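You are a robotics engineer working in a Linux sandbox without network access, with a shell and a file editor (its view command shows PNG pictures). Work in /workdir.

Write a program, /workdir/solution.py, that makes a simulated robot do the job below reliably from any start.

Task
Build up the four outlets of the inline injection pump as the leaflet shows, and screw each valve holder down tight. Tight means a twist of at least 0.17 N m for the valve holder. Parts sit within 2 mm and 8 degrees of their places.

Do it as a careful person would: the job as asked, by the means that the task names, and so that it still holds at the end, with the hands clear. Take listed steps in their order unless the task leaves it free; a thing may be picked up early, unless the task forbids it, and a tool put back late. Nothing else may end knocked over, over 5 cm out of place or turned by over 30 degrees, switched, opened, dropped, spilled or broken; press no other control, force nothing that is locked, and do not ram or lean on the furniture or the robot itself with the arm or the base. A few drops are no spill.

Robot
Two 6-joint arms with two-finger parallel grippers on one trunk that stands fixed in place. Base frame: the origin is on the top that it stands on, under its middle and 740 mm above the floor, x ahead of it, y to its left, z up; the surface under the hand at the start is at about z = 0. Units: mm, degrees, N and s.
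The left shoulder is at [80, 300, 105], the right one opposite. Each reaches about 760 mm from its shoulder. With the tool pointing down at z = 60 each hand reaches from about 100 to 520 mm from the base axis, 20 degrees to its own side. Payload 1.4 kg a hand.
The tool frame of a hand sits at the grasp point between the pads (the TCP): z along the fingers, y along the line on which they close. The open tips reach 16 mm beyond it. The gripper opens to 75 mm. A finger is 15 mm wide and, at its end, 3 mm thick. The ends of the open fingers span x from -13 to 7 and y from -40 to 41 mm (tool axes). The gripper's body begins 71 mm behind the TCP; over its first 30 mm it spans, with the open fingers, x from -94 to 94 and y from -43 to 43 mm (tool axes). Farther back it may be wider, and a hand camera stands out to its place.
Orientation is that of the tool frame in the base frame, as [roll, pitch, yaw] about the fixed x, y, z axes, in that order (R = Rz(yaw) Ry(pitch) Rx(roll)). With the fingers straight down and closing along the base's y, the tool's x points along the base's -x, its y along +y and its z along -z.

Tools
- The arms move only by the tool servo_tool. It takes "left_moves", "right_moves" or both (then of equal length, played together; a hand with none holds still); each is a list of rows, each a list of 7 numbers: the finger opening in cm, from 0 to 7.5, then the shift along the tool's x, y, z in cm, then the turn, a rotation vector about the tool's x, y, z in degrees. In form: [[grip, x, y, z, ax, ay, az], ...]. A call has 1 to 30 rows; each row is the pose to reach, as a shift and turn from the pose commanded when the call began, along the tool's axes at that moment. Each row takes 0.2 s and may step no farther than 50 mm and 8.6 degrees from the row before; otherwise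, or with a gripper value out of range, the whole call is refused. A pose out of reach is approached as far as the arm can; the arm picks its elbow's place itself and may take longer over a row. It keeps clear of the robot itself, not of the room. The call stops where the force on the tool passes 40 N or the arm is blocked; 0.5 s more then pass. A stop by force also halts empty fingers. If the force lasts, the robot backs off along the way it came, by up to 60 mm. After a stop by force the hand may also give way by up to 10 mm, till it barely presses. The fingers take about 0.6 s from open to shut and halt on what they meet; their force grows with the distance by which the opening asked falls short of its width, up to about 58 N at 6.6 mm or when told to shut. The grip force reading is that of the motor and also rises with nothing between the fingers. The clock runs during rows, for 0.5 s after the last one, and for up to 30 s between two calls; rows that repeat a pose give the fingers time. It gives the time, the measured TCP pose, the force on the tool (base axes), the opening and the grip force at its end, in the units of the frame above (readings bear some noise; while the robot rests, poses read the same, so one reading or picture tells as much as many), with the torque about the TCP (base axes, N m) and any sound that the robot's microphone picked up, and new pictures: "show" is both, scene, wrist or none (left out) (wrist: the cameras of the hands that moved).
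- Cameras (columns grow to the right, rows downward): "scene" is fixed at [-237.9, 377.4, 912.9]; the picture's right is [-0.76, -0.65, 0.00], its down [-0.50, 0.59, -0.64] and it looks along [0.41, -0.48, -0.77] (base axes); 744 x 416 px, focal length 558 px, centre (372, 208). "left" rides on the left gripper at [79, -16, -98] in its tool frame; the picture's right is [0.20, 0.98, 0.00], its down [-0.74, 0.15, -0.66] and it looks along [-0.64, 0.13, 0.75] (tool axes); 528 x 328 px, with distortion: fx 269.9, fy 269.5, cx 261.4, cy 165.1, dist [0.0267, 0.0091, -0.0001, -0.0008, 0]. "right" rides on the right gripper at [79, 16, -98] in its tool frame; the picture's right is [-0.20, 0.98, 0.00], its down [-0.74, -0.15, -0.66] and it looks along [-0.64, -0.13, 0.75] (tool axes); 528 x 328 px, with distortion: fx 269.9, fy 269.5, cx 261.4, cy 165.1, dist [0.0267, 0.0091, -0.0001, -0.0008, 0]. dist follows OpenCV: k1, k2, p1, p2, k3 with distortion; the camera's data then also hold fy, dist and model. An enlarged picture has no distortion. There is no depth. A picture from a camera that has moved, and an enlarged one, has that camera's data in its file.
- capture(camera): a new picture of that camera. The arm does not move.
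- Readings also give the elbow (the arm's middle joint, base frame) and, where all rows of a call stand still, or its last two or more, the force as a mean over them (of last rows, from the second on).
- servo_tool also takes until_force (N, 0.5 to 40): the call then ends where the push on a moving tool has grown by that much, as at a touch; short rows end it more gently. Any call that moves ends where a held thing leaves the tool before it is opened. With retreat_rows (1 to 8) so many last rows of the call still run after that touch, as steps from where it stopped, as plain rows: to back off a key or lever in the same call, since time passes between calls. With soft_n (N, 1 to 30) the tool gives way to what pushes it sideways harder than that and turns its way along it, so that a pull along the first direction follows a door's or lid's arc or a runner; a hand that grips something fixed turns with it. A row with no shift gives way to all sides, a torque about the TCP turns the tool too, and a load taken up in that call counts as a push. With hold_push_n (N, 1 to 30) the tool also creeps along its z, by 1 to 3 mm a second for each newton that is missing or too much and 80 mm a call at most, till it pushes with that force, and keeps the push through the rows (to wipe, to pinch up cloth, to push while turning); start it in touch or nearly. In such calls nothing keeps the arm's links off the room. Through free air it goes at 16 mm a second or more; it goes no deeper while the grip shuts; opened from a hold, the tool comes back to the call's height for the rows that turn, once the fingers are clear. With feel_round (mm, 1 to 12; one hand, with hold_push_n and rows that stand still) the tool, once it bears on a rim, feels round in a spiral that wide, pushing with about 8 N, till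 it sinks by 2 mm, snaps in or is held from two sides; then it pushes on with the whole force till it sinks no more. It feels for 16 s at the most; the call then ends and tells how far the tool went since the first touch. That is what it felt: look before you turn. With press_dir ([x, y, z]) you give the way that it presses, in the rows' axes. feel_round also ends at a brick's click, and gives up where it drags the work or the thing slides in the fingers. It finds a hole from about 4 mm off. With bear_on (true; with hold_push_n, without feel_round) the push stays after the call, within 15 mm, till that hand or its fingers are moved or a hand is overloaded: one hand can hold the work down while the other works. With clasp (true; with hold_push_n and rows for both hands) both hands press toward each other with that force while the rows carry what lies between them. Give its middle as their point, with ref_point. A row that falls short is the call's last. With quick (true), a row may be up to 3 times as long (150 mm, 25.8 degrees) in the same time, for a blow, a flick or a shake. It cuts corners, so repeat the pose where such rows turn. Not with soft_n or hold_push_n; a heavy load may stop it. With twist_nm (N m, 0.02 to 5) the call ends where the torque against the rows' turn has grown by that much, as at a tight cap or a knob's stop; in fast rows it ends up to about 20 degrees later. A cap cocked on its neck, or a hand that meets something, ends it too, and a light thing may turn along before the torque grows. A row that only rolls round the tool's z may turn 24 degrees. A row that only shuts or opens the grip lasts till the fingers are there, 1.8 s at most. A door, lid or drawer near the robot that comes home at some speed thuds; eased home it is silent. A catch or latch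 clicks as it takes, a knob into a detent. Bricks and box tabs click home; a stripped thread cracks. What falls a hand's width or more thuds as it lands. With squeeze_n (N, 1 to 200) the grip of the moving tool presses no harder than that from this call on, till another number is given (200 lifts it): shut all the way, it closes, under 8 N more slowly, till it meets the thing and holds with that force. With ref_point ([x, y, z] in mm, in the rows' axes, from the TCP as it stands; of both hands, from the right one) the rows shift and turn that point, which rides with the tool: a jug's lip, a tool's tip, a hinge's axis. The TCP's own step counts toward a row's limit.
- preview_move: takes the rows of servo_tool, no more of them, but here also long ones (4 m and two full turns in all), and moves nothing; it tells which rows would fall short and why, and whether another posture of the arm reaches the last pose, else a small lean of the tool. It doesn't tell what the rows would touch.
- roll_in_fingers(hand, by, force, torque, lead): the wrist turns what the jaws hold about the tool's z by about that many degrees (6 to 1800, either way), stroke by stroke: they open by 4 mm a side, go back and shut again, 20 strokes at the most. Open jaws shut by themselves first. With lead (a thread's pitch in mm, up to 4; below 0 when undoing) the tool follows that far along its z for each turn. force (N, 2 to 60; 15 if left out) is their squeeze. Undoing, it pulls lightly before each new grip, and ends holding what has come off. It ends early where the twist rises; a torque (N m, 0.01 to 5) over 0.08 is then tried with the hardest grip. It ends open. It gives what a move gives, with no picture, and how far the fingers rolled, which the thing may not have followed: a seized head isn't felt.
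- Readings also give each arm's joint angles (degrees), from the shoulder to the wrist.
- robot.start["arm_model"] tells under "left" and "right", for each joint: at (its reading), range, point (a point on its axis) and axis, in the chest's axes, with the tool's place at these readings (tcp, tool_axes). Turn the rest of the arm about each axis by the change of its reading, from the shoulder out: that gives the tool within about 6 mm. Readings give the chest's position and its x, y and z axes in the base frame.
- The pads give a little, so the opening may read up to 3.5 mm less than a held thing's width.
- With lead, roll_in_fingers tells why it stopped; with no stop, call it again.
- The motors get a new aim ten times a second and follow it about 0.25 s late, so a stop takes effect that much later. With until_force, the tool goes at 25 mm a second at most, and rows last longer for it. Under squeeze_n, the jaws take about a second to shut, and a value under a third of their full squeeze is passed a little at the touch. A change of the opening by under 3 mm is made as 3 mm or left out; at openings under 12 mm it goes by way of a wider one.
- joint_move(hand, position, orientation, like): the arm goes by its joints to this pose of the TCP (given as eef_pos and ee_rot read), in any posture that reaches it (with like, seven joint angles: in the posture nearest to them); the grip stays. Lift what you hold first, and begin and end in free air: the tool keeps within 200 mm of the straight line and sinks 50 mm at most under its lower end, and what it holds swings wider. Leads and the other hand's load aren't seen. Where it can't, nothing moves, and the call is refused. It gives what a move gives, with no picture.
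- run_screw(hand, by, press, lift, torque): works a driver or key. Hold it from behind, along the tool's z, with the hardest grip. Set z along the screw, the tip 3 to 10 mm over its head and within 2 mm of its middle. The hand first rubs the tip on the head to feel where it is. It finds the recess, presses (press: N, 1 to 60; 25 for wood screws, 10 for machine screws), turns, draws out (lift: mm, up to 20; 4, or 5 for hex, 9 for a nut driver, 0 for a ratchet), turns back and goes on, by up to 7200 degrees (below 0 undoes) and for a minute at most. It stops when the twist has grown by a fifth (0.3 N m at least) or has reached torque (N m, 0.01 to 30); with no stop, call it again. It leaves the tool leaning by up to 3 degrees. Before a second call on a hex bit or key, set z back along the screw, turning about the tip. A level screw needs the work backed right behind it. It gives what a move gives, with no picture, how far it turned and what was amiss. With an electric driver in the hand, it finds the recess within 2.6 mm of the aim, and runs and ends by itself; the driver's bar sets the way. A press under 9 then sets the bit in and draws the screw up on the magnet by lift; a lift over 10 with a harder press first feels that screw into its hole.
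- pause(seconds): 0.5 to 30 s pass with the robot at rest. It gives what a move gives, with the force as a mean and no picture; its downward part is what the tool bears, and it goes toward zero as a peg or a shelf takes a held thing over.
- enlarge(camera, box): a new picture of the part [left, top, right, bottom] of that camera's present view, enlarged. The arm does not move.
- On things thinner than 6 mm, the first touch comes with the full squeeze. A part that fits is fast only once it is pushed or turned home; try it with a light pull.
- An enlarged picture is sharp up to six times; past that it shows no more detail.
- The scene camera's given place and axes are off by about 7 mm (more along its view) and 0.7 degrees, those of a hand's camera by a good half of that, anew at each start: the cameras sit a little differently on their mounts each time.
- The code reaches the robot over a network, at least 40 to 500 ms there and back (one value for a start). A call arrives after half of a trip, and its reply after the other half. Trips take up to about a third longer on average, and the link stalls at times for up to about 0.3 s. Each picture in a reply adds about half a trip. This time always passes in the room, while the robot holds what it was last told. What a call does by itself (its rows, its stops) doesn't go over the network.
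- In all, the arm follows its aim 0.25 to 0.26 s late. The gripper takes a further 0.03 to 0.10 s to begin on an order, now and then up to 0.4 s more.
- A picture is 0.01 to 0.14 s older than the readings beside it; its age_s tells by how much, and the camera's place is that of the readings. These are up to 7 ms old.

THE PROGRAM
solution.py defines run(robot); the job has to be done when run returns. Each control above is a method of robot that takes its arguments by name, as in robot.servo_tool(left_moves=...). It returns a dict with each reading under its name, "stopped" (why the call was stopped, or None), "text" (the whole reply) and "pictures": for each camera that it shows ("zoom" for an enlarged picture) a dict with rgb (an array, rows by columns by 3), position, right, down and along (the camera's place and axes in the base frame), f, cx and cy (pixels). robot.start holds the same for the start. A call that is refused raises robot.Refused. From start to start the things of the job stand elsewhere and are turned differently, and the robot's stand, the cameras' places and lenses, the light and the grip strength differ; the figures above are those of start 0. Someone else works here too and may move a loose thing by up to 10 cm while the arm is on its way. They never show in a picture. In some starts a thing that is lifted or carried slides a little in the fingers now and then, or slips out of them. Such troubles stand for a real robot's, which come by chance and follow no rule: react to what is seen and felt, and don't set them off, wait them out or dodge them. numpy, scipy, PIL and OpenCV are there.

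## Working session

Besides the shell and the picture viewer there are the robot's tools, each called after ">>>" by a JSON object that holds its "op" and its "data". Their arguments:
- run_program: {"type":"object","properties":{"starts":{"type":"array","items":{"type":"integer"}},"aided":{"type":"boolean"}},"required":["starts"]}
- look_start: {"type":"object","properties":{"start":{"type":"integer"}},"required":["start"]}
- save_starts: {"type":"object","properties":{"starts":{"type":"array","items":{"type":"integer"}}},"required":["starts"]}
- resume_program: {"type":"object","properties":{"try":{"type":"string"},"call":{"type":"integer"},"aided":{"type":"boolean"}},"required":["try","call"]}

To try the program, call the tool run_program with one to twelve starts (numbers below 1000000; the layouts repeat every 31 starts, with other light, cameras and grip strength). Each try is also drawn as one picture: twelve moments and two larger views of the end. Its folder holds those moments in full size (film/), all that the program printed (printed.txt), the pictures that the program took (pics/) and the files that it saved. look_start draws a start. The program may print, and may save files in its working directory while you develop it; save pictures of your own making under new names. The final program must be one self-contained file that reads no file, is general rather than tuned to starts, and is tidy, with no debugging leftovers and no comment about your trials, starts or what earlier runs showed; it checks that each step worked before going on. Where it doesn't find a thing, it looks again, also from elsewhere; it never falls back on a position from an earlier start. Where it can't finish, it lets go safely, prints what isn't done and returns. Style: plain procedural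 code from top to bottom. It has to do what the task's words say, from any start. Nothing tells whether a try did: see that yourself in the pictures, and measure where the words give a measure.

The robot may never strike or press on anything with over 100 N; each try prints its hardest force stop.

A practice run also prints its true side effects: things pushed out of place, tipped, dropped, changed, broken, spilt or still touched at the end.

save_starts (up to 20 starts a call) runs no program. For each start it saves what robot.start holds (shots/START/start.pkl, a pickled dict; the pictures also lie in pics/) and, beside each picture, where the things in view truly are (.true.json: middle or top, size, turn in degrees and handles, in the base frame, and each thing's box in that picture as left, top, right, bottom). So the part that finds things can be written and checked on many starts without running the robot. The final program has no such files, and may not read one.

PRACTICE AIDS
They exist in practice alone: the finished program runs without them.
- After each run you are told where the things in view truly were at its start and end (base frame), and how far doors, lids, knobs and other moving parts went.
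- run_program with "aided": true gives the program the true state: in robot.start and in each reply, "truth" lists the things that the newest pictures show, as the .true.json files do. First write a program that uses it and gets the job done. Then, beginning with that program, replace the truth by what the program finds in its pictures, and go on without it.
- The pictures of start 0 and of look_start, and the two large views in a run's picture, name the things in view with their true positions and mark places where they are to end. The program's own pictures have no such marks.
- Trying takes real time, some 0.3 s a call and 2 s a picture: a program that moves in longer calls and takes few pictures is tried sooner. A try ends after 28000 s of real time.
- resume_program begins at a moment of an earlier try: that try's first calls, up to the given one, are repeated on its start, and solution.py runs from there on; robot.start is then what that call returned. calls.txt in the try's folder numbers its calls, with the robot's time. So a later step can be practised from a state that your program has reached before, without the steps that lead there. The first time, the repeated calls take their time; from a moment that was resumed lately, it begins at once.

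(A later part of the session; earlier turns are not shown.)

```bash
cd /workdir && cat src/e_moves.py src/h_plan.py
```

```text
# ---------------------------------------------------------------- moves

def reading():
    T = pose(S.reply[S.arm.hand + '_eef_pos'])
    T[:3, :3] = Rotation.from_euler('xyz', S.reply[S.arm.hand + '_ee_rot'], degrees=True).as_matrix()
    return T


def note(reply):
    """Take in a reply. The joint angles are made finer by the reading of the tool's pose."""
    S.reply, hand = reply, S.arm.hand
    q = np.array(reply[hand + '_joint angles'])[JOINTS]
    fine = solve(chain, reading(), q, np.array([q - 3, q + 3]))
    S.q, S.width = q if fine is None else fine, reply[hand + '_width']


def tool():
    return tool_at(S.q)


def fingertips():
    return apply(tool(), (0, 0, TIP))


def between(waypoints, mm, degrees):
    """Joint angles along the waypoints, in steps no longer than given."""
    steps = []
    for a, b in zip(waypoints, waypoints[1:]):
        poses = [chain(q)[0] for q in np.linspace(a, b, 5)]
        size = [untwist(inv(A) @ B) for A, B in zip(poses, poses[1:])]
        n = int(4 * max(max(norm(d[:3]) / mm, norm(d[3:]) / degrees) for d in size)) + 1
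        steps += list(np.linspace(a, b, n + 1)[1:])
    return steps


def rows_for(steps):
    """The robot's rows for the steps. A turn that passes 180 degrees is carried on."""
    origin, rows = inv(chain(S.aim)[0]), [np.zeros(7)]
    for q in steps:
        d = untwist(origin @ chain(q)[0])
        turn = min((d[3:], d[3:] - 360 * unit(d[3:])), key=lambda turn: norm(turn - rows[-1][4:]))
        rows.append(np.r_[S.opening / 10, d[:3] / 10, turn])
    return {S.arm.hand + '_moves': np.array(rows[1:]).tolist()}


def play(steps, opening=None, **options):
    """Run through the joint angles, a row each. A part that gets lost is a trouble, and so is a stop not asked for.

    Rows count from the joints' last aim. Noting that as nearer to where they are makes up for some of their lag.
    """
    S.opening = opening or S.opening
    steps = between([S.aim] + list(steps), 45, 8.2)
    for k in range(0, len(steps), 30):
        asked = {key: value for key, value in options.items() if key != 'show' or k + 30 >= len(steps)}
        note(S.robot.servo_tool(**rows_for(steps[k:k + 30]), **asked))
        S.aim = S.q if S.reply['stopped'] else steps[k:k + 30][-1]
        if S.held and S.width < S.opening + 2:
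            name, S.held, S.in_vain, point = S.held.kind.name, None, [], fingertips()
            floor = floor_under(point[None])[0]
            S.last_seen = np.r_[point[:2], floor + 5] if point[2] < floor + 50 else None
            raise RuntimeError(f'a {name} has slipped out of the fingers')
        if S.reply['stopped'] and 'twist_nm' in options:
            return
        if S.reply['stopped'] or 'would meet' in S.reply['text']:
            S.barred.append(S.q)
            S.knocked = bool(S.reply['stopped'])
            raise RuntimeError('the arm has been stopped on its way')
    S.aim = S.q + 0.75 * np.clip(S.aim - S.q, -0.7, 0.7)


def allowed(way):
    """Whether the robot would go the whole way without coming too near itself."""
    steps = between(way, 60, 20)
    return 'short' not in S.robot.preview_move(**rows_for(steps[::-1 - len(steps) // 30][::-1]))['text']


def clamp(width, **options):
    play([S.aim] * 3, width - 7, squeeze_n=SQUEEZE, **options)


def let_go(opening, **options):
    S.held = None
    play([S.aim] * 3, opening, squeeze_n=200, **options)


def straight(goal, mm=8.0):
    """Joint angles along the straight line to the goal, as far as the arm reaches."""
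    steps, start = [S.q], tool()
    d = untwist(inv(start) @ goal)
    for share in np.linspace(0, 1, int(max(norm(d[:3]) / mm, norm(d[3:]) / 5)) + 2)[1:]:
        q = joints_for(start @ twist(d * share), steps[-1], 0.0)
        if q is None:
            break
        steps.append(q)
    return steps[1:] or steps


def rise(height):
    play(straight(shifted(tool(), height)))


def creep(goal, **options):
    steps = straight(goal, 1.5)
    play(steps + steps[-1:], **options)


def stir(goal, **options):
    """Circle about the goal, ever wider and then ever closer."""
    radii = np.interp(range(25), (0, 9, 15, 24), (0.5, 3, 3, 0))
    play([straight(pose(apply(flat(0, 0, 0, 60 * n), (r, 0, 0))) @ goal)[-1] for n, r in enumerate(radii)], **options)


def rocking(q):
    """Joint angles that rock about q ever less. That frees the joints of most of the lag that friction has left."""
    return [q + share * np.array([0.5, 0.4, -0.8, 0.6, 0.8, 0.8]) for share in (1, -0.8, 0.6, -0.4, 0.2, 0)]


def settle(goal, slack=0.8):
    """Go to the goal, and again, ever less strictly, till friction leaves the fingertips within the slack of it."""
    q = joints_for(goal, S.q, 0.0)
    need(q is not None, 'a place is out of reach')
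    for n in range(5):
        play(straight(goal, 6)[:-1] + rocking(q))
        off = norm(fingertips() - apply(goal, (0, 0, TIP)))
        if off < slack * (1 + n / 3) or n and off > 4.5:
            break


# ---------------------------------------------------------------- keeping clear

def pose_of(part):
    return part.anchor.pose @ part.place


def things(spare=None):
    """The pump, the board and the parts whose places are known, as (pose, shape)."""
    return [(a.pose, a.form) for a in (S.pump, S.board)] + [
        (pose_of(p), p.kind.form) for p in S.parts if p.anchor and p is not spare]


def furniture():
    return [(pose(foot_of(S.arm)), ARM_FOOT), (pose(foot_of(S.other)), IDLE_ARM), (flat(0, 0), MAST)]


def obstacles(spare=None):
    """All that the hand keeps clear of. Behind the work, where the leaflets lean, it does not go at all."""
    back = max(apply(S.board.pose, BOARD.corners)[:, 0].max(), S.pump.pose[0, 3] + 90, S.back)
    return things(spare) + furniture() + [(flat(0, 0), TABLE), (flat(back, 0), LEAFLETS)]


def unseen():
    """The space over the table in which the parts that are still missing may stand."""
    return [(flat(0, 0, 45), TABLE)] if missing() else []


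def hand_points(width):
    """Points over the hand, in the tool frame."""
    points = []
    for z in (TIP, 13, 7, 0, -9, -20, -31, -43, -56, -66):
        back = np.interp(-z, (-TIP, 4, 28, 43, 56), (-5.6, -21, -42, -64, -95))
        for y in (width / 2, width / 2 + np.interp(-z, (-TIP, 5, 66), (3, 6.6, 30))):
            points += [(x, s * y, z) for x in np.linspace(back, 6.5, 4 + int(-back / 12)) for s in (1, -1)]
    points += [(x, y, z) for x in np.linspace(-95, 8, 6) for y in (-43, -15, 15, 43) for z in (-68, -92)]
    points += [np.add(p, (-43, 0, 0)) for z in (-120, -155, -190) for p in polygon(32, z, 6)]
    points += [S.camera[:3, 3] + (3, 0, -12) + s * 18 * axis for axis in np.eye(3) for s in (1, -1)]
    return np.array(points, float)


def clearance(q, points, solids, least):
    """The hand's room at q, as a multiple of what it should have: least at the fingertips, more behind them."""
    T, joints = true_chain(q)[:2]
    p, upper = apply(S.fix @ T, points), joints[2] - joints[1]
    along = np.clip((p - joints[1]) @ upper / (upper @ upper), 0, 1)
    own = min(norm(p - joints[1] - np.outer(along, upper), axis=1).min() - 36, distances(p, furniture()[:1]).min())
    forearm = distances(np.linspace(joints[2], joints[4], 12), solids).min() - 32
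    room = distances(p, solids) / (least + 0.07 * np.clip(12 - points[:, 2], 0, 80))
    return min(room.min(), own / 20, forearm / 10, *(norm(q - barred) / 15 for barred in S.barred))


def route(start, goal, width):
    """The lowest free way between two postures, or None: up, across and down, if need be swung out from the mast."""
    points, solids, best = hand_points(width), obstacles(), (0.3, None)
    if S.held:
        points = np.vstack([points, apply(inv(S.hold), S.held.kind.form.corners[::3])])
    ends = [tool_at(q) for q in (start, goal)]

    @functools.cache
    def raised(height):
        return [q if T[2, 3] >= height else within_reach(shifted(T, height - T[2, 3]), q)
                for q, T in zip((start, goal), ends)]

    for swung, height in itertools.product((180, 60, 30), (0, 45, 60, 80, 100, 130, 160, 185, 205, 225, 245, 265)):
        tops = raised(height)
        if swung < 180 and max(abs(q[0]) for q in tops) < swung:
            continue
        across = [tops[0], *(np.r_[np.clip(q[0], -swung, swung), q[1:]] for q in tops), tops[1]]
        upright = [q for q in between([start, tops[0]], 14, 8) + between([tops[1], goal], 14, 8)
                   if min(norm(tool_at(q)[:3, 3] - T[:3, 3]) for T in ends) > 12]
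        rooms = itertools.chain((clearance(q, points, solids + unseen(), 9) for q in between(across, 14, 8)),
                                (2 * clearance(q, points, solids, 1.5) for q in upright))
        room = np.inf
        for other in rooms:
            room = min(room, other)
            if room <= best[0]:
                break
        else:
            best = (room + 0.05, [start, *across, goal])
        if room >= 1:
            break
    return best[1]


def follow(way, opening=None, **options):
    corners = [q for k, q in enumerate(way) if k == 0 or norm(q - way[k - 1]) > 1e-6]
    steps = sum((between([a, b], 30, 7) + [b] for a, b in zip(corners, corners[1:])), [])
    play(steps + rocking(way[-1]), opening, **options)


def travel(goal, opening=None, **options):
    """Go to a pose of the tool, leaned as its reach asks, by the lowest free way."""
    S.fix = np.eye(4)
    q = within_reach(goal)
    way = norm((tool_at(q) - goal)[:3, 3]) < 20 and route(S.q, q, max(S.width, opening or 0))
    if not (way and allowed(way)):
        S.barred.append(q)
        raise RuntimeError('there is no free way')
    follow(way, opening, **options)


# ---------------------------------------------------------------- planning grips
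# A hold is the tool's pose in the frame of the part between the fingers. The fingers close along the part's y and may
# be tilted about that line: for reach, or to take up a part that lies.

TILTS = [0] + [s * tilt for tilt in (4, 8, 12, 16, 20, 25, 30, 36, 42, 48, 55, 63, 72, 85, 100, 115, 130, 150)
               for s in (1, -1)]
NO_WAY = (np.inf, None)


def cheapest(options):
    return min(options, key=lambda option: option[0], default=NO_WAY)


def hold_of(k, tilt, share=1.0, roll=0):
    """The hold at a tilt and with a share of the full bite, and the width there. From the side, a valve is taken by
    its flange. With a roll of a quarter turn, the part is taken by its ends."""
    waist, width = (2.2, 22) if k.form is VALVE and abs(tilt) > 30 else (k.waist, k.width)
    if roll:
        waist, width = k.height / 2, k.height
    return pose((0, 0, waist), (0, -tilt, 0)) @ FLIP @ pose((-0.4, 0, share * k.bite - TIP), (0, 0, roll)), width


def cost_of(T, rises, points, solids):
    """How awkward the tool's pose and the rises above it are; infinite if out of reach or without room. A part is
    never held just as planned, so more is asked before it is taken than after."""
    if T[2, 2] > -0.4 or abs(wrap(bearing(T[:3, 3]) - yaw_of(T) + 180)) > 135:
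        return np.inf
    if distances(apply(shifted(T, rises[0]), points[::3]), solids).min() < 0:
        return np.inf
    q, room, spare = None, 2.5, 10
    for height in rises:
        q = joints_for(shifted(T, height), q, 1.0 if S.held else 3.0)
        if q is None:
            return np.inf
        room, spare = min(room, clearance(q, points, solids, 0.8)), min(spare, np.abs(q - S.arm.limits).min())
        if room < (0.25 if S.held else 0.55):
            return np.inf
    return 10 / room ** 2 + 10 / spare ** 2 + (q[5] / 100) ** 2


def out_of_sight(k, P, T):
    """The share of a part at pose P that the pump hides from the camera as the tool comes down to pose T."""
    top = apply(P, k.form.corners[::7] + (0, 0, 0.5))
    return np.mean([hidden(top, apply(shifted(T, height), S.camera[:3, 3]), things()[:1]) for height in (0, 50)])


def grips(k, P, solids, most_tilt=180):
    """The ways to take a part at pose P, the straightest first: cost, turn of the part's frame, hold and width."""
    lean = lean_of(P)
    yaws = np.arange(0, 360, 60.0 if k.form is HOLDER and lean < 30 else 10.0)
    turns = [flat(0, 0, 0, yaw + np.degrees(np.arctan2(P[2, 1], P[2, 0])) * (lean >= 30)) for yaw in yaws]
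    if k.reversible and lean > 60:
        turns += [pose((0, 0, k.height)) @ FLIP @ turn for turn in turns]
    turns = [turn for turn in turns if abs((P @ turn)[2, 1]) < 0.55]
    for tilt, roll in [(tilt, 0) for tilt in TILTS] + [(90, 90), (90, -90)]:
        for share in (1.0, 0.6, 0.25) if abs(tilt) <= most_tilt else ():
            hold, width = hold_of(k, tilt, share, roll)
            points = np.vstack([hand_points(width + (11 if k.form is HOLDER else 8)), hand_points(width - 2)[:48]])
            cost, turn = cheapest((cost_of(P @ turn @ hold, (1, 15, 36)[:2 + (k.form is BARREL)], points, solids)
                                   + 30 * (P @ turn)[2, 1] ** 2 + 20 * out_of_sight(k, P, P @ turn @ hold), turn)
                                  for turn in turns)
            if cost < np.inf:
                yield cost + (abs(tilt) + abs(roll)) / 3 + 8 * (1 - share), turn, hold, width
                break


def lowest_finger(hold):
    points = apply(hold, hand_points(22))
    return points[norm(points[:, :2], axis=1) < 32, 2].min()


def release_height(k, hold):
    return max(k.release, 0.4 - lowest_finger(hold))


def swing(i, hold, solids):
    """The longest row of yaws, falling, through which the hand can turn a holder in bore i."""
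    points, rows = hand_points(33), [[]]
    for yaw in bearing(bore(i)[:3, 3]) - yaw_of(S.pump.pose) + np.arange(130, -131, -10):
        if cost_of(bore(i, 0, yaw) @ hold, (-6, 3), points, solids) < np.inf:
            rows[-1].append(yaw)
        else:
            rows.append([])
    return max(rows, key=len)


def into_bore(k, hold, i, solids):
    """The cost and the best yaw for setting a part that is held so into bore i."""
    release, points = release_height(k, hold), hand_points(k.width + 8)
    if release > k.gates[-1] - (0.5 if S.held else 1.5):
        return NO_WAY
    if k.form is HOLDER:
        yaws = swing(i, hold, solids)
        likings = [(yaw, max(0, 120 - yaw + yaws[-1]) / 10) for yaw in yaws[:-6]]
    else:
        likings = [(yaw, (wrap(yaw - 90) / 60) ** 2) for yaw in range(0, 360, 10)]
    return cheapest((cost_of(bore(i, 0, yaw) @ hold, (release + 1.2, k.gates[0] + 7), points, solids) + liking, yaw)
                    for yaw, liking in likings)


def places_aside(k, hold, leans, solids):
    """The poses on the bare table at which a part that is held so can be set down at one of the leans."""
    points, spots = hand_points(32), free_spots(8)
    for lean in np.copysign(leans, hold[0, 2]):
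        for place in spots:
            poses = [pose(place) @ resting(k, lean, heading) for heading in range(0, 360, 15)]
            costs = [cost_of(P @ hold, (1.5, 25), points, solids) for P in poses]
            for n in np.argsort(costs):
                if costs[n] < np.inf and not over_clutter(apply(poses[n] @ hold, points)):
                    yield poses[n]


def place_to_stand(k, hold, solids):
    return next(places_aside(k, hold, (0, k.slack / 2, k.slack), solids), None)


def place_to_lie(k, hold, solids):
    """A place to lay the part down from which it can be taken up so as to stand it."""
    for P, _ in zip(places_aside(k, hold, k.rests[1:2], solids), range(30)):
        for _, _, next_hold, _ in grips(k, P, solids, 50 + k.slack):
            if place_to_stand(k, next_hold, solids) is not None:
                return P
    return None


def grips_on(part, solids):
    """The ways to take the part where it is. One that seems to have sunk into its top is taken to rest on it."""
    corners = apply(pose_of(part), part.kind.form.corners)
    sunk = (floor_under(corners) - corners[:, 2]).max()
    return grips(part.kind, shifted(pose_of(part), sunk * (0 < sunk < 4)), solids)


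def grip_for_bore(part, i):
    """How to grip the part so that it goes into bore i, or None."""
    solids, best = obstacles(part), NO_WAY
    for cost, *grip in grips_on(part, solids):
        tilt = lean_of(grip[1] @ FLIP)
        if best[0] < 5 + tilt / 3 or tilt > 60:
            break
        cost += into_bore(part.kind, grip[1], i, solids)[0]
        best = cheapest([best, (cost, grip)])
    return best[1]


def grip_to_set_aside(part):
    """How to grip the part so that it can be set down to be gripped anew, or None."""
    solids = obstacles(part)
    options = sorted(grips_on(part, solids), key=lambda option: option[0])[:6]
    for place_for, (_, *grip) in itertools.product((place_to_stand, place_to_lie), options):
        if place_for(part.kind, grip[1], solids) is not None:
            return grip
    return None
```

```bash
cd /workdir && cat src/i_handle.py src/m_main.py
```

```text
# ---------------------------------------------------------------- taking and setting down

def put(part, T):
    """Note the part's pose. On the board it goes with the board."""
    u, v, _ = apply(inv(S.board.pose), middle_of(part.kind, T))
    part.anchor, part.bore = S.board if abs(u) < 100 and abs(v) < 95 else S.table, None
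    part.place, S.back = inv(part.anchor.pose) @ T, max(S.back, T[0, 3] + 30)


def lose(part, how):
    """Give up what is known of the part's place, so that it is looked for anew."""
    S.last_seen, S.in_vain, part.anchor, part.bore = middle_of(part.kind, pose_of(part)), [], None, None
    raise RuntimeError(f'a {part.kind.name} {how}')


def watch(part, first=False, shift=np.eye(4)):
    """Look at a part that is about to be taken, and note just where it is. On the table it is its own landmark."""
    k, T, on_table = part.kind, shift @ pose_of(part), part.anchor is S.table
    if on_table and not first:
        pics = pictures(middle_of(k, T), 2.6)
    else:
        pics = look(part.anchor, middle_of(k, T), 2.6, first)
    if first:
        T = pose((apply(align(pics[1], [(T, k.form)], things(part), 3), middle_of(k, T)) - middle_of(k, T)) * (1, 1, 0)) @ T
    found = refit(pics, part, T, (1.5, 1.5, 0.7 if on_table else 0.05, 0.2, 0.2, 4), (2.5, 2, 1.5, 1, 0.6, 0.4))
    part.place = inv(part.anchor.pose) @ found.pose
    return found.score > 0.33 or found.count < 20


def take(part, turn, hold, width):
    """Line the open fingers up with the part by eye, close them and lift it."""
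    k = part.kind
    over = max(apply(pose_of(part), k.form.corners)[:, 2].max() + 10, 70) - apply(pose_of(part) @ turn @ hold, (0, 0, TIP))[2]
    travel(shifted(pose_of(part) @ turn @ hold, over), width + (11 if k.form is HOLDER else 8), show='wrist')
    there = watch(part, first=True)
    if there:
        play(straight(shifted(pose_of(part) @ turn @ hold, 5)))
    for leeway in (1, 1.2, 1.4, 1.6, 1.8):
        if there:
            settle(pose_of(part) @ turn @ hold)
            there = watch(part)
        error = untwist(inv(pose_of(part) @ turn @ hold) @ tool())
        if norm(error[:2]) < leeway and abs(error[2]) < leeway * k.bite / 4.5:
            break
    if not there:
        lose(part, 'is not where it was')
    need(norm(error[:3]) < 3 and -error[2] < k.bite / 2, f'the fingers did not get round a {k.name}')
    clamp(width, show='wrist')
    need(-3.5 < S.width - width < 4, f'the fingers did not close on a {k.name}')
    off_centre = apply(inv(tool()) @ pose_of(part) @ turn @ hold, (0, 0, TIP - k.bite))[1]
    watch(part, shift=pose(-off_centre * tool()[:3, 1]))
    S.hold = inv(pose_of(part) @ turn) @ tool()
    S.held, part.anchor, part.misses = part, None, 0
    rise(36 if k.form is BARREL else 15)


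def carry(goal):
    """Take the held part to the goal: low as far as a free spot on the way, so as not to go high over other parts."""
    S.fix = np.eye(4)
    here, there = tool()[:3, 3], goal[:3, 3]
    detour, place = cheapest((norm((p - here)[:2]) + norm((p - there)[:2]) - norm((there - here)[:2]), p)
                             for p in free_spots(14))
    way = None
    if detour < 200 and floor_under(here[None])[0] > 0:
        turned_with_arm = flat(*place[:2], here[2], bearing(place) - bearing(here)) @ pose(-here) @ tool()
        low = route(S.q, within_reach(turned_with_arm), S.width)
        high = low and route(low[-2], within_reach(goal), S.width)
        way = high and low[:-2] + high
    if way and allowed(way):
        follow(way, show='wrist')
    else:
        travel(goal, show='wrist')


def set_aside():
    """Set the held part down on the bare table, standing if that can be done, and see how it has come to rest."""
    k, solids = S.held.kind, obstacles()
    P = place_to_stand(k, S.hold, solids)
    if P is None:
        P = place_to_lie(k, S.hold, solids)
    need(P is not None, f'there is no place to set a {k.name} down')
    travel(shifted(P @ S.hold, 15), show='wrist')
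    check_hold(look(S.table, middle_of(k, P) + (0, 0, 15), 2.3))
    creep(P @ S.hold)
    let_go(S.width + 10)
    rise(k.height + 10)
    need(examine(middle_of(k, P)), f'a {k.name} that was set down is not there')


# ---------------------------------------------------------------- into the bore

PECKS = [(0, 0), (0, 0)] + [(r * np.cos(a), 0.7 * r * np.sin(a)) for r in (1.1, 2.3)
                            for a in np.radians((0, 180, 60, 240, 120, 300))]


def foot_in_bore(i):
    """Look at the held part over bore i. Gives where its foot is, from the middle of the mouth."""
    check_hold(look(S.pump, apply(tool(), (0, 0, TIP + 4)), 2.4))
    return (inv(bore(i)) @ tool() @ inv(S.hold))[:3, 3]


def lower(i, yaw):
    """Lower the held part into bore i. Where it catches it is drawn back and tried a little to the side."""
    k, part = S.held.kind, S.held
    part.misses += 1
    carry(bore(i, k.gates[0] + 7, yaw) @ S.hold)
    check_hold(look(S.pump, apply(tool(), (0, 0, TIP + 4)), 2.4, learn=True))
    for gate in k.gates:
        for x, y in PECKS:
            aim_at = bore(i, 0, yaw) @ pose((x, y, 0))
            for _ in range(2):
                settle(shifted(aim_at, gate + 2.5) @ S.hold)
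                if norm(foot_in_bore(i)[:2] - apply(inv(bore(i)), aim_at[:3, 3])[:2]) < 0.8:
                    break
            depth = max(gate - 3.5, release_height(k, S.hold))
            creep(shifted(aim_at, depth) @ S.hold, show='wrist')
            foot = foot_in_bore(i)
            if k.form is HOLDER and gate == k.gates[-1] and foot[2] > depth + 1.5:
                stir(shifted(aim_at, depth + 0.8) @ S.hold, show='wrist')
                foot = foot_in_bore(i)
            if foot[2] < depth + 1.5 and (gate > k.gates[-1] or norm(foot[:2]) < 2.1):
                break
            rise(3)
        else:
            raise RuntimeError(f'a {k.name} does not go into bore {i + 1}')
    if depth > release_height(k, S.hold) + 0.5:
        creep(shifted(aim_at, release_height(k, S.hold)) @ S.hold)


def seat(part, i):
    part.anchor, part.bore, part.done, part.place = S.pump, i, False, flat(BORES[i], 0, part.kind.seat)
    S.barred = []


def washer_height(pic, part):
    """How far over its seat the washer is, by where the picture shows copper. Infinite if none shows in the bore."""
    eye, mouth, overlaps = pic.camera[:3, 3], bore(part.bore), []
    places = apply(mouth, grid((0, 0), (17, 17), 0.5, 0).reshape(-1, 3))
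    red = colours(pic, places)[:, 1] - S.beige[1]
    copper = red > max(0.25, 0.7 * np.percentile(red, 97))
    for height in np.arange(0, 15, 1.5):
        points = eye + (places - eye) * (mouth[2, 3] - 7 + height - eye[2]) / (mouth[2, 3] - eye[2])
        face = (abs(norm(points[:, :2] - mouth[:2, 3], axis=1) - 9.3) < 1.85) & ~hidden(points, eye, things(part))
        overlaps.append((np.sum(face & copper) / (np.sum(face | copper) + 1), height))
    overlap, height = max(overlaps)
    return height if overlap > 0.4 else np.inf


def sits(part):
    """Look into the part's bore at a slant. Tells whether it sits there as it should."""
    rim = apply(bore(part.bore), polygon(9, -7, 12))
    for pics in views_of(rim, 1, (150, 180), things()[:1], 4, 19):
        if not locate(pics, S.pump).good:
            return False
        if part.kind.form is WASHER:
            return washer_height(pics[1], part) < part.kind.play
        found = refit(pics, part, pose_of(part), (0.4, 0.4, 2, 1, 1, 0.01), (3, 2, 1, 0.6, 0.4))
        return found.score * plausible(pics[1:], part, found.pose) > 0.45 and found.x[2] < part.kind.play
    return False


def tap(part, liked):
    """Press a valve or a washer that has caught in the mouth down with the fingertips, one each side of the valve.
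    They come at about the liked yaw."""
    i, points, solids, options = part.bore, hand_points(17.5), obstacles(part), []
    for tilt, yaw in itertools.product((0, 4, 8, 12, 16), range(0, 360, 15)):
        hold = hold_of(KINDS[2], tilt)[0]
        touch = bore(i, -lowest_finger(hold), yaw) @ hold
        options.append((cost_of(touch, (2, 18), points, solids) + tilt / 2 + (wrap(yaw - liked, 180) / 15) ** 2, touch))
    cost, touch = cheapest(options)
    if cost < np.inf:
        travel(shifted(touch, 24), 17.5, show='wrist')
        look(S.pump, bore(i)[:3, 3])
        settle(shifted(touch, 18))
        look(S.pump, bore(i)[:3, 3])
        creep(shifted(touch, -1.5))
        rise(25)


def confirm(part):
    """See that a part that has been set into its bore sits there. If it does not, find where it is."""
    k, i, part.done = part.kind, part.bore, True
    if sits(part):
        return
    for yaw in (90, 150) if k.form is VALVE or k.form is WASHER else ():
        tap(part, yaw)
        if sits(part):
            return
    part.anchor = part.bore = None
    found = examine(bore(i)[:3, 3])
    need(found and found.bore == i, f'a {k.name} does not sit in bore {i + 1}')
    found.done = True


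def fit_part(i, yaw):
    """Set the held part into bore i and let go."""
    part, k = S.held, S.held.kind
    lower(i, yaw)
    if k.form is HOLDER:
        return start_thread(i, yaw)
    let_go(k.width + 7)
    seat(part, i)
    rise(k.height - k.waist + 15)
    calibrate()


# ---------------------------------------------------------------- screwing

PITCH = 1.5


def arc(i, hold, start, end):
    """Joint angles that take the hand about bore i from one (height, yaw) of the holder to another."""
    steps = [S.q]
    for z, yaw in np.linspace(start, end, int(abs(end[1] - start[1]) / 7) + 2)[1:]:
        steps.append(joints_for(bore(i, z, yaw) @ hold, steps[-1], 0.0))
        need(steps[-1] is not None, 'a turn is out of reach')
    return steps[1:]


def turn_holder(i, hold, z, angle, **options):
    """Turn the gripped holder clockwise by the angle, following its thread. Gives its height and yaw after that."""
    start = yaw_of(inv(bore(i)) @ tool() @ inv(hold))
    play(arc(i, hold, (z, start), (z - PITCH * angle / 360, start - angle)), **options)
    end = start - angle + wrap(yaw_of(inv(bore(i)) @ tool() @ inv(hold)) - start + angle)
    return z - PITCH * (start - end) / 360, end


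def start_thread(i, yaw):
    """Give the held holder, which bears on its thread, a first turn before letting go."""
    part, last = S.held, min(swing(i, S.hold, obstacles()) + [yaw - 10])
    z, end = turn_holder(i, S.hold, part.kind.release, min(120, yaw - last), twist_nm=0.3)
    let_go(33)
    seat(part, i)
    part.place = flat(BORES[i], 0, z + 0.5, end)


def watch_holder(part, learn=False):
    """Look at a holder in its bore. Gives its height and the yaw of its flats."""
    pics = look(S.pump, middle_of(part.kind, pose_of(part)), 2.3, learn)
    found = max((refit(pics, part, pose_of(part) @ flat(0, 0, 0, yaw), (0.2, 0.2, 1, 0.2, 0.2, 6), (2, 1.5, 1, 0.6, 0.4))
                 for yaw in (0, 20, 40)), key=lambda found: found.score)
    if found.score < 0.35:
        lose(part, 'is not in its bore')
    seen = inv(S.pump.pose) @ found.pose
    part.place = flat(BORES[part.bore], 0, seen[2, 3], yaw_of(seen))
    return seen[2, 3], yaw_of(seen)


def twist_felt():
    return S.reply[S.arm.hand + '_moment'][2]


def screw(part):
    """Screw a holder down stroke by stroke, and then in small steps till its twist is well over what is asked."""
    i, k, solids = part.bore, part.kind, obstacles(part)
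    holds = [hold_of(k, tilt)[0] for tilt in (0, 4, 8, 12, 16, 20, 25)]
    _, hold, yaws = cheapest((n - min(len(yaws), 19), hold, yaws)
                             for n, hold in enumerate(holds) for yaws in [swing(i, hold, solids)])
    need(len(yaws) > 8, f'the hand cannot turn a holder in bore {i + 1}')
    z, flats = part.place[2, 3], yaw_of(part.place)
    now = inv(bore(i, z)) @ tool() @ inv(hold)
    if norm(apply(now, (0, 0, k.waist)) - (0, 0, k.waist)) > 8 or S.width < 30:
        travel(bore(i, z + 32, yaws[0] - (yaws[0] - flats) % 60) @ hold, 33, show='wrist')
        z, flats = watch_holder(part)
        now = flat(0, 0, 0, yaws[0] - (yaws[0] - flats) % 60)
    play(straight(bore(i, z, yaw_of(now)) @ hold))
    for stroke in range(40):
        start = yaws[0] + 2 - (yaws[0] + 2 - flats) % 60
        now = yaws[0] - 130 + wrap(yaw_of(inv(bore(i)) @ tool() @ inv(hold)) - yaws[0] + 130)
        back, wary = arc(i, hold, (z, now), (z, start)), stroke % 5 == 0 or stroke == 1
        play(back + rocking(back[-1]), show='wrist' if wary else 'none')
        if wary:
            z, flats = watch_holder(part, learn=True)
            start += wrap(flats - start, 60)
            settle(bore(i, z, start) @ hold, 1.5)
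        clamp(k.width)
        idle = twist_felt()
        z, flats = turn_holder(i, hold, z, min(180, start - yaws[-1]), twist_nm=0.3)
        while S.reply['stopped'] or twist_felt() - idle > 0.12:
            flats = flats + 360 * round((start - 90 - flats) / 360)
            part.done = z < k.seat + 1.5 and twist_felt() - idle > 0.34
            if part.done or flats < yaws[-1] or S.width > k.width + 1:
                break
            z, flats = turn_holder(i, hold, z, 5)
        let_go(33)
        part.place = flat(BORES[i], 0, z, flats)
        if part.done:
            rise(35)
            return calibrate()
    raise RuntimeError(f'the valve holder in bore {i + 1} does not get tight')


# ---------------------------------------------------------------- the job

def take_one(k, i):
    """Take the nearest part of a kind that can be gripped for bore i, or else one that can be gripped at all."""
    S.fix, free = np.eye(4), [p for p in S.parts if p.kind is k and p.anchor and p.bore is None]
    need(free, f'no {k.name} is to be found')
    free.sort(key=lambda p: (p.tries // 2, norm(pose_of(p)[:3, 3] - foot_of(S.arm))))
    for direct, part in itertools.product((True, False), free):
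        grip = grip_for_bore(part, i) if direct else grip_to_set_aside(part)
        if grip:
            part.tries += 1
            return take(part, *grip)
    S.barred = []
    lose(part, 'lies where the fingers cannot get at it')


def advance():
    """Do the next piece of the job: all four of a kind before the next kind, the far bore first. False when done."""
    for p in S.parts:
        if p.bore is not None and not p.done:
            (screw if p.kind.form is HOLDER else confirm)(p)
            return True
    stage, _, i = min((sum(p.bore == i for p in S.parts), -norm(bore(i)[:2, 3] - S.board.pose[:2, 3]), i)
                      for i in range(4))
    if stage == len(KINDS):
        return False
    k = KINDS[stage]
    if not S.held:
        for spring in [p for p in S.parts if p.bore == i and p.kind.form is SPRING]:
            confirm(spring)
        take_one(k, i)
    cost, yaw = into_bore(k, S.hold, i, obstacles())
    if cost < np.inf and S.held.kind is k and S.held.misses < 2:
        fit_part(i, yaw)
    else:
        tries = S.held.tries
        set_aside()
        need(tries < 6, f'a {k.name} is hard to get into bore {i + 1}')
    return True


def recover(point):
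    """After a trouble at the point: draw the hand out and up, and see anew where things are."""
    if not S.held and S.opening < 75:
        let_go(S.width + 8)
    rise(max(15, floor_under(point[None])[0] + (55 if S.held else 30) - fingertips()[2]))
    if S.moved:
        anchor, S.moved = S.moved, None
        find_again(anchor)
    if S.last_seen is not None and missing():
        place, S.last_seen = S.last_seen, None
        examine(place)
    if not S.held and (missing() or S.knocked):
        S.knocked = False
        take_stock(point)


def build():
    """Work on till the job is done or too much has gone wrong."""
    trouble_at, troubles = None, 0
    for _ in range(160):
        try:
            if trouble_at is not None:
                recover(trouble_at)
                trouble_at = None
            if not advance():
                return
        except Exception as trouble:
            print(f'Trouble: {trouble}.')
            trouble_at, troubles = fingertips(), troubles + 1
            need(troubles < 20, 'too much has gone wrong')


def withdraw():
    """Set down what is held, and take the hand clear of the work."""
    if S.held:
        set_aside()
    travel(pose(foot_of(S.arm) + (210, 0, 215)) @ FLIP, 75)


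def run(robot):
    begin(robot)
    for steps in ((survey, build), (withdraw,)):
        try:
            for step in steps:
                step()
        except Exception as trouble:
            print(f'Stopped: {trouble}.')
    for i in range(4):
        lacking = [k.name for k in KINDS[sum(p.bore == i for p in S.parts):]]
        if lacking:
            print(f'Not done: outlet {i + 1} lacks its {", ".join(lacking)}.')
        elif not all(p.done for p in S.parts if p.bore == i):
            print(f'Not done: the valve holder of outlet {i + 1} is not tight.')
```

```bash
cd /workdir && cat src/j_search.py src/f_looks.py
```

```text
# ---------------------------------------------------------------- searching for parts

ANY_LEAN = (20, 40, 60, 75, 100, 120, 140, 160)


def lowest(k, T):
    return apply(T, k.form.corners)[:, 2].min()


def resting(k, lean, heading):
    """The pose of a part that leans so, with its middle over the origin and its lowest point at height 0."""
    T = flat(0, 0, 0, heading) @ pose(turn=(0, lean, 0)) @ pose((0, 0, -k.height / 2))
    return shifted(T, -lowest(k, T))


def floor_under(points):
    """The height of the top that lies under each point."""
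    heights = np.zeros(len(points))
    for anchor in (S.pump, S.board):
        p = apply(inv(anchor.pose), points)
        for planes in anchor.form.solids:
            walls, top = planes[np.abs(planes[:, 2]) < 0.1], planes[planes[:, 2].argmax()]
            inside = (p @ walls[:, :3].T + walls[:, 3]).max(1) < 0
            heights = np.maximum(heights, inside * (anchor.pose[2, 3] - top[3]))
    return heights


@functools.cache
def view_from(n, angle):
    """What shows of the n-th kind of part to an eye in its x-z plane, at an angle to its axis."""
    form = KINDS[n].form
    eye = form.middle + apply(pose(turn=(0, angle, 0)), (0, 0, 190))
    points, ways = outline(form.edges, 1.0, eye)
    shown = ~hidden(points, eye, [(np.eye(4), form)])
    return points[shown], ways[shown]


def matches(pic, part, point):
    """Poses near the point at which the part's outline matches the picture, with their scores: for each top there
    and each lean, the best few."""
    k, cell, found = part.kind, 0.8, []
    n, size = [other is k for other in KINDS].index(True), int(k.form.radius * 1.5 / cell)
    shifts, eye = grid((0, 0), (22, 22), cell, 0), pic.camera[:3, 3]
    floor = floor_under((point + shifts).reshape(-1, 3)).reshape(shifts.shape[:2])
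    for z, lean in itertools.product(np.unique(floor), k.rests + ANY_LEAN[:4 if k.reversible else 8]):
        poses = [pose((*point[:2], z)) @ resting(k, lean, heading)
                 for heading in range(0, 360, 360 if lean % 180 == 0 else 10 if 30 < lean < 150 else 30)]
        middle, scores = middle_of(k, poses[0]), []
        field = edge_field([pic], grid(middle, np.full(2, (len(floor) // 2 + size) * cell), cell, middle[2]), cell)
        for T in poses:
            x, y, up = apply(inv(T), eye) - k.form.middle
            points, ways = view_from(n, round(np.degrees(np.arctan2(np.hypot(x, y), up)) / 5) * 5)
            a, b = (apply(T @ flat(0, 0, 0, np.degrees(np.arctan2(y, x))), p) - eye for p in (points, points + 0.1 * ways))
            a, b = (eye + p * (middle[2] - eye[2]) / p[:, 2:] for p in (a, b))
            scores.append(match(field, (a - middle) / cell, b - a, size) / len(a))
        scores = np.array(scores) * cv2.dilate((floor == z).astype('u1'), np.ones((17, 17))) * (floor <= z)
        for _ in range(6 if lean in k.rests else 1):
            m, i, j = np.unravel_index(scores.argmax(), scores.shape)
            found.append((scores[m, i, j], pose(shifts[i, j]) @ poses[m]))
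            scores[:, norm(shifts - shifts[i, j], axis=2) < 5] = 0
    return found


def likeness(im, k, sheen=0.45):
    """From 0 to 1 for each pixel: how much it has the colour of that kind of part, which may shine so much brighter."""
    off = im - S.beige - k.colour
    off[..., 0] /= np.where(off[..., 0] > 0, sheen, 0.45)
    return np.exp(-0.5 * ((off / (1, 0.17, 0.09)) ** 2).sum(-1)).astype('f4')


def core(k, T):
    """Points inside a part at pose T."""
    return apply(T, k.form.middle + np.vstack([(k.form.corners - k.form.middle) * (0.8, 0.8, s) for s in (0.85, 0.4)]))


def plausible(pics, part, T):
    """From 0 to 1: whether there is room for the part at pose T, and a picture shows its colour, or glare, there."""
    points, best = core(part.kind, T), 0
    holes = [bore(i)[:2, 3] for i in range(4)] + [apply(S.board.pose, (KINDS[0].home[0], v, 0))[:2] for v in COLUMNS]
    in_hole = norm(holes - middle_of(part.kind, T)[:2], axis=1).min() < 2.5
    if not in_hole and np.mean(distances(points, things(part)[1:] + [(flat(0, 0), TABLE)]) < -1) > 0.15:
        return 0.0
    for pic in pics:
        seen = colours(pic, points[shows(pic, points, things(part)) > 0])
        glare = seen[:, 0] > S.beige[0] + 0.2
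        best = max(best, np.maximum(likeness(seen, part.kind, 0.8), 0.3 * glare).sum() / (len(seen) + 5))
    return min(1.0, best / 0.35)


def lined_up(pics, part, T):
    """Copies of the pictures with their cameras turned, as far as they are in doubt, so that they show the part at
    pose T. Also the level shift of the part that would do the same on the whole."""
    middle, copies, shifts = middle_of(part.kind, T), [], []
    doubts = np.minimum([pic.doubt + distances(middle[None], things()[:2], 200)[0] / 100 for pic in pics], 2.6)
    for pic, doubt in zip(pics, doubts):
        motion = align(pic, [(T, part.kind.form)], things(part), doubt)
        copies.append(SimpleNamespace(**{**vars(pic), 'camera': inv(motion) @ pic.camera}))
        shifts.append(apply(motion, middle) - middle)
    return copies, pose(np.average(shifts, 0, doubts ** -2) * (1, 1, 0))


def judge(pics, part, T):
    """How well the part at pose T matches the pictures, each of which may be a little off, in outline and colour."""
    singly = [refit([pic], part, T, (1, 1, 1, 0.3, 0.3, 2), (1.2, 0.8, 0.6, 0.4)) for pic in pics]
    edges = sum(found.score * found.count for found in singly) / (sum(found.count for found in singly) + 20)
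    return edges * plausible(pics, part, T)


def propped(part, T):
    """Whether the part at pose T has something to rest on at both sides of its middle."""
    form = part.kind.form
    skin = apply(T, form.middle + np.vstack([(form.corners - form.middle) * (1, 1, s) for s in (1, 0.6, 0.2)]))
    touching = skin[distances(skin, things(part) + [(flat(0, 0), TABLE)]) < 1.3] - middle_of(part.kind, T)
    along = touching[:, :2] @ unit(T[:2, 2])
    return (along < 0).any() and (along > 0).any()


def fit_loose(pics, part, T):
    """Fit a part from pose T on. If it does not rest on a flat top there, its lean is free and it counts for less."""
    k, leaning = part.kind, min(abs(lean_of(T) - rest) for rest in part.kind.rests) > 1
    sigma = (3, 3, 3, 10, 10, 10) if leaning else (3, 3, 0.3, 0.2, 0.2, 10)
    pics, shift = lined_up(pics, part, T)
    starts = [T @ flat(0, 0, 0, spin) for spin in ((0, 15, 30, 45) if k.form is HOLDER else (0,))]
    found = max((refit(pics, part, shifted(P, lowest(k, T) - lowest(k, P)), sigma, (2.5, 2, 1.5, 1.5, 1, 1, 0.7))
                 for P in starts), key=lambda found: found.score)
    found.score = judge(pics, part, found.pose) - leaning * (0.06 if propped(part, shift @ found.pose) else 0.15)
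    found.pose = shift @ found.pose
    return found


def identify(pics, part, point):
    """The best fit of the part to near pictures of the place about the point."""
    k = part.kind
    starts = [bore(i, z) for i in range(4) if kind_due(i) is k for z in k.gates + (k.seat,)]
    starts += [S.board.pose @ flat(k.home[0], v, k.home[1]) for v in COLUMNS if k.home]
    starts = [T for T in starts if norm(T[:2, 3] - point[:2]) < 22]
    for pic in pics:
        ranked = [T for _, T in sorted(matches(pic, part, point), key=lambda m: -m[0] * plausible([pic], part, m[1]))]
        starts += ranked[:4] + [T for T in ranked[4:] if min(abs(lean_of(T) - rest) for rest in k.rests) < 1][:2]
    return max((fit_loose(pics, part, T) for T in starts), key=lambda found: found.score)


def kind_due(i):
    """The kind of part that goes into bore i next."""
    return (KINDS + [None])[sum(p.bore == i for p in S.parts)]


def examine(point):
    """Look closely, from two sides, whether a missing part is near the point. If so, note it and give it."""
    views = views_of(point + grid((0, 0), (12, 12), 12, 4).reshape(-1, 3), 2, (165, 200, 260), things() + furniture(), 2.6)
    if not views:
        return None
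    pics = [view[1] for view in register(views, point)]
    part, found = max(((part, identify(pics, part, point)) for part in {p.kind.name: p for p in missing()}.values()),
                      key=lambda entry: entry[1].score)
    if found.score < 0.38:
        return None
    k = part.kind
    put(part, found.pose)
    for i in range(4):
        x, y, z = (inv(bore(i, k.seat)) @ found.pose)[:3, 3]
        if kind_due(i) is k and np.hypot(x, y) < 3 and -5 < z < (13 if k.form is WASHER else k.play):
            seat(part, i)
            part.place = flat(BORES[i], 0, k.seat + z * (k.form is HOLDER), yaw_of(inv(bore(i)) @ found.pose))
    return part


def missing():
    return [p for p in S.parts if not p.anchor and p is not S.held]


def silhouettes(pic, parts):
    """A mask of the picture, a little wider than the parts (pose, shape) that stand out from their tops."""
    mask = np.zeros(pic.rgb.shape[:2], 'u1')
    for T, form in parts:
        corners = apply(T, form.middle + 1.15 * (form.corners - form.middle))
        if in_view(pic, corners[0], -60) and corners[:, 2].max() > floor_under(T[None, :3, 3])[0]:
            cv2.fillConvexPoly(mask, cv2.convexHull(project(pic, corners).astype('i4')), 1)
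    return mask


def likelihood(pics, k, places):
    """For each place, how much the pictures show something new there that has the colour of that kind of part."""
    total, count = 0, 0.2
    for pic in pics:
        new = likeness(pic.im, k) * pic.changed * (1 - silhouettes(pic, things()[2:]))
        weight = shows(pic, places, things() + furniture())
        total += weight * sample(cv2.GaussianBlur(new, (0, 0), 5), project(pic, places).reshape(2, -1, 2)).ravel()
        count += weight
    return total / count


def search(pics, searched=()):
    """Examine the likeliest places for the missing parts, apart from those that pictures already searched show well."""
    cells = CELLS[(norm(CELLS - foot_of(S.arm), axis=2) < 560) & (CELLS[..., 0] > -40)]
    cells = cells[distances(cells + (0, 0, 4), furniture()) > 10]
    cells[:, 2] = floor_under(cells)
    for k in KINDS:
        places, in_vain = np.vstack([cells + (0, 0, z) for z in (min(k.height, 8), min(k.height + 8, 26))]), 0
        open_to_doubt = np.ones(len(places))
        for pic in searched if any(p.kind is k and p.place is not None for p in missing()) else ():
            open_to_doubt *= (1 - shows(pic, places, things() + furniture())) ** 3
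        while in_vain < 5 and any(p.kind is k for p in missing()):
            for point in S.in_vain:
                open_to_doubt[norm(places[:, :2] - point[:2], axis=1) < 20] = 0
            heat = likelihood(pics, k, places) * open_to_doubt
            if heat.max() < 0.05:
                break
            point = places[heat.argmax()]
            if not examine(point):
                S.in_vain.append(point)
                in_vain += 1


def look_again():
    """New pictures from the postures of the survey. Marked in them is what has changed, and where parts stood then."""
    pics = []
    for before in S.before:
        way = route(S.q, before.q, 75)
        if way and allowed(way):
            follow(way, 75, show='wrist')
            pics += register([pictures()], before.camera[:3, 3])[0]
            pics[-1].changed = changes(pics[-1], before) | silhouettes(pics[-1], S.at_first)
    return pics


def take_stock(point):
    """After a trouble at the point: see whether the loose parts are in their places, and find those that are not."""
    pics = look_again()
    for part in [p for p in S.parts if p.anchor and p.bore is None]:
        T = pose_of(part)
        clear = [pic for pic in pics if shows(pic, apply(T, [(0, 0, part.kind.height)]), things(part))[0] > 0.3]
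        if clear and max(judge([pic], part, T) for pic in lined_up(clear, part, T)[0]) < 0.35:
            part.anchor = None
            examine(middle_of(part.kind, T))
    search(pics)
    for centre in (point, *apply(S.pump.pose, [(0, 90, 0), (0, -90, 0)]), S.board.pose[:3, 3]):
        if missing():
            area = grid(centre, (140, 140), 20, 0).reshape(-1, 3)
            views = views_of(area + np.outer(floor_under(area) + 5, (0, 0, 1)), 3, (220, 300), things()[:2] + furniture())
            search([view[0] for view in register(views, centre)], pics)


# ---------------------------------------------------------------- looking with the hand camera

def hand_picture(raw, q, width):
    pic = prepare(raw, tool_at(q) @ S.camera)
    pic.q, pic.width = q, width
    return aim(pic)


def aim(pic, T=None):
    """Set the picture's camera, and the fingers in front of it, by the present calibration or by a tool's pose."""
    T = tool_at(pic.q) if T is None else T
    pic.camera, pic.cover = T @ S.camera, [(T, fingers(round(pic.width), 1.2))]
    return pic


def pictures(point=None, zoom=3.0):
    """The hand camera's present picture, and an enlarged one round the point."""
    hand = S.arm.hand
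    raw = S.reply['pictures'].get(hand) or S.robot.capture(camera=hand)['pictures'][hand]
    pics = [hand_picture(raw, S.q, S.width)]
    if point is not None:
        size = np.array(pics[0].rgb.shape[1::-1])
        middle = np.clip(project(pics[0], point), size / zoom / 2, size - size / zoom / 2)
        corners = np.r_[middle - size / zoom / 2, middle + size / zoom / 2]
        pics.append(hand_picture(S.robot.enlarge(camera=hand, box=corners.tolist())['pictures']['zoom'], S.q, S.width))
    return pics


def find_fingers(pics):
    """Set where the camera is on the hand, by the fingers' outline in pictures with the same opening."""
    edges = []
    for s in (1, -1):
        y = pics[0].width / 2 + 0.07
        edges += line((5.5, s * y, 15.5), (-5, s * y, 15.5)) + line((-6.5, s * y, 14.3), (-21, s * y, -5.3))
        edges += line((6.43, s * (y + 3.26), 12.5), (6.69, s * (y + 5.87), -2.5))
        edges += line((6.2, s * (y + 0.4), 15.6), (6.5, s * (y + 2.2), 15.9)) * 2
    form = shape(edges, [], step=0.8)
    mean = SimpleNamespace(**vars(pics[0]))
    mean.im = np.percentile([features(pic.rgb, 0.7) for pic in pics], 70, axis=0).astype('f4') * np.float32([1, 0, 0])
    mean.gx, mean.gy = gradients(mean.im)
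    mean.camera, mean.cover = S.camera, []
    points, ways = outline(edges, 1.5, np.zeros(3))
    normals = normals_of(mean, points, ways)[1]
    shifts = np.stack(np.meshgrid(*[np.arange(-10, 10.1, 1.0)] * 3), -1).reshape(-1, 3)
    g = contrast(mean, project(mean, points[:, None] + shifts), normals)
    start = pose(shifts[(g / (g + 0.05)).mean(0).argmax()])
    found = fit([mean], [(start, form)], [], start, (3, 3, 3, 0.2, 0.2, 0.2), (1.5, 1, 1, 0.7, 0.7, 0.7))
    S.camera = inv(found.motion @ start) @ S.camera
    return found.score


def held_thing():
    return [(tool() @ inv(S.hold), S.held.kind.form)] if S.held else []


def locate(pics, anchor, wide=0.0):
    """Correct the tool's pose by the pump or the board in the pictures, searching as wide as given. Gives the fit."""
    own = [p for p in S.parts if p.anchor is anchor is S.board]
    shown = [(anchor.pose, anchor.form)] + [(pose_of(p), p.kind.form) for p in own]
    others = [(pose_of(p), p.kind.form) for p in S.parts if p.anchor and not p.anchor is anchor is S.board]
    others += [(a.pose, a.form) for a in (S.pump, S.board) if a is not anchor] + held_thing()
    T, start = tool_at(pics[0].q), np.eye(4)
    if wide:
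        start = align(pics[0], shown, others, wide)
        found = fit(pics, [(start @ P, form) for P, form in shown], others, start @ T, (8, 8, 8, 3, 3, 3),
                    (5, 4, 4, 3, 3, 2, 2, 1.5, 1, 0.7, 0.7))
    else:
        found = fit(pics, shown, others, T, (1.5, 1.5, 1.5, 0.15, 0.15, 0.15), (3, 2, 1.5, 1, 0.7, 0.4))
    found.good = found.score > 0.35 and found.count > 60
    if found.good:
        S.fix = inv(found.motion @ start) @ S.fix
        spread = inv(found.info + np.eye(6) * 1e-2) * 2 + PLAY
        found.sighting = SimpleNamespace(q=pics[0].q, anchor=anchor, weight=inv(spread),
                                         tool=inv(anchor.pose) @ tool_at(pics[0].q))
        for pic in pics:
            aim(pic).doubt = 0.25
    return found


def locate_nearer(pics, point):
    """Correct the tool's pose by whichever of pump and board is nearer to the point and shows."""
    for anchor in sorted((S.pump, S.board), key=lambda a: norm(a.pose[:2, 3] - point[:2])):
        if locate(pics, anchor).good:
            break
    return pics


def look(anchor, point, zoom=3.0, learn=False):
    """Pictures round the point, with the tool's pose corrected by the anchor. To learn keeps that for calibrating."""
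    pics = pictures(point, zoom)
    if anchor is S.table:
        return locate_nearer(pics, point)
    found = locate(pics, anchor)
    if not found.good:
        found = locate(pics, anchor, 4)
    if not found.good:
        S.moved = anchor
        raise RuntimeError(f'the {anchor.name} is not where it was')
    if learn:
        S.sightings.append(found.sighting)
    return pics


def shows(pic, points, screens):
    """How well the picture shows each point: not behind the screens, and less at its rim, from afar or at a slant."""
    eye, seen = pic.camera[:3, 3], in_view(pic, points)
    if seen.any():
        seen[seen] = ~hidden(points[seen], eye, screens + pic.cover)
    uv = project(pic, points)
    inside = np.minimum(uv, pic.rgb.shape[1::-1] - uv).min(1).clip(0, 45) / 45
    return seen * inside * unit(eye - points)[:, 2].clip(0) ** 1.5 * np.minimum(1, 280 / norm(eye - points, axis=1))


def best_view(point, distances, worth, earlier, wary):
    """The way to the posture, unlike the earlier pictures', whose view of the point has most worth, or None.

    A wary view keeps high over all that is not known yet, and over the holders to come.
    """
    S.fix, options = np.eye(4), []
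    rays = unit(np.array([(0, -0.37, 1), (0, -0.17, 1), (-0.45, -0.33, 1), (0.45, -0.33, 1)]))
    for turn, lean in itertools.product(range(-105, 106, 35), range(-24, 37, 12)):
        R = flat(0, 0, 0, bearing(point)) @ pose(turn=(0, -lean, 0)) @ flat(0, 0, 0, turn) @ FLIP
        turned_by = [norm(untwist(inv(R) @ tool_at(pic.q))[3:]) for pic in earlier]
        for ray, distance in itertools.product(rays, distances):
            T = pose(point - apply(R @ S.camera, ray * distance)) @ R
            eye = aim(S.lens, T).camera[:3, 3]
            novelty = min([1] + [0.1 + wary * angle / 70 + 1.5 * norm(unit(pic.camera[:3, 3] - point) - unit(eye - point))
                                 for pic, angle in zip(earlier, turned_by)])
            if apply(T, (0, 0, TIP))[2] > 110 * wary:
                options.append((novelty * worth(S.lens), T))
    points, solids = hand_points(75), obstacles() + unseen() + [(S.pump.pose, CROWN)] * wary
    for merit, T in sorted(options, key=lambda option: -option[0]):
        q = joints_for(T, None, 3.0) if merit > 0 else None
        way = q is not None and clearance(q, points, solids, 12 + 10 * wary) >= 1 and route(S.q, q, 75)
        if way and allowed(way):
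            return way
    return None


def views_of(points, count, distances, screens, zoom=None, slant=None):
    """The pictures of the points from up to count postures, if asked from about a slant. With a zoom they are near
    views, and enlarged too."""
    views, middle = [], points.mean(0)

    def worth(pic):
        off = 0 if slant is None else np.degrees(np.arccos(unit(pic.camera[:3, 3] - middle)[2])) - slant
        return shows(pic, points, screens).sum() / (1 + (off / 7) ** 2)

    for _ in range(count):
        way = best_view(middle, distances, worth, [view[0] for view in views], not zoom)
        if way:
            follow(way, None if S.held else 75, show='wrist')
            views.append(pictures(middle, zoom) if zoom else pictures())
    return views


def register(views, point):
    """Set the cameras of several views as well as the pump or the board in them allows."""
    for pics in views:
        S.fix = np.eye(4)
        locate_nearer([aim(pic) for pic in pics], point)
    S.fix = np.eye(4)
    return views


def middle_of(k, T):
    return apply(T, (0, 0, k.height / 2))


def refit(pics, part, T, sigma, reaches):
    """Fit a part that is not held, starting from pose T. The motions are along level axes through its middle."""
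    found = fit(pics, [(T, part.kind.form)], things(part), pose(middle_of(part.kind, T)), sigma, reaches)
    found.pose = found.motion @ T
    return found


def outline_score(pic, T, form):
    """How well the picture shows the outline of a thing at pose T against what is behind it."""
    uv, normals = normals_of(pic, *seen_edges(pic, [(T, form)], things()))
    hull = cv2.convexHull(project(pic, apply(T, form.corners)).astype('f4'))
    outer = [cv2.pointPolygonTest(hull, p, True) < 2 for p in uv]
    return support(pic, uv, normals)[outer].sum() / (sum(outer) + 3) if any(outer) else 0.0


def check_hold(pics):
    """See whether the held part has slid or turned in the fingers, and go by that from now on."""
    k, T = S.held.kind, tool() @ inv(S.hold)

    def fit_from(slide, sigma):
        start = T @ pose((0, 0, k.waist)) @ twist(slide) @ pose((0, 0, -k.waist))
        found = fit(pics, [(start, k.form)], things(), start @ pose((0, 0, k.waist)), sigma, (2, 1.5, 1, 0.6, 0.4))
        found.pose = found.motion @ start
        found.slid = norm(middle_of(k, found.pose) - middle_of(k, T))
        found.tipped = lean_of(inv(T) @ found.pose)
        found.merit = found.score + outline_score(pics[-1], found.pose, k.form) - 0.03 * found.slid - 0.01 * found.tipped
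        return found

    best = fit_from(np.zeros(6), (0.6, 0.3, 0.6, 0.5, 1.5, 2))
    if best.score < 0.5:
        slides = [(x, 0, z, 0, pivot, 0) for x in (-3, 0, 3) for z in (-5, -2.5, 0, 2.5) for pivot in (-12, 0, 12)]
        other = max((fit_from(slide, (2, 0.3, 2, 1, 6, 8)) for slide in slides), key=lambda found: found.merit)
        best = other if other.merit > best.merit + 0.2 else best
    if best.score > 0.4 and (best.slid > 1.0 or best.tipped > 1.5 + 30 / k.height):
        S.hold = inv(best.pose) @ tool()
```

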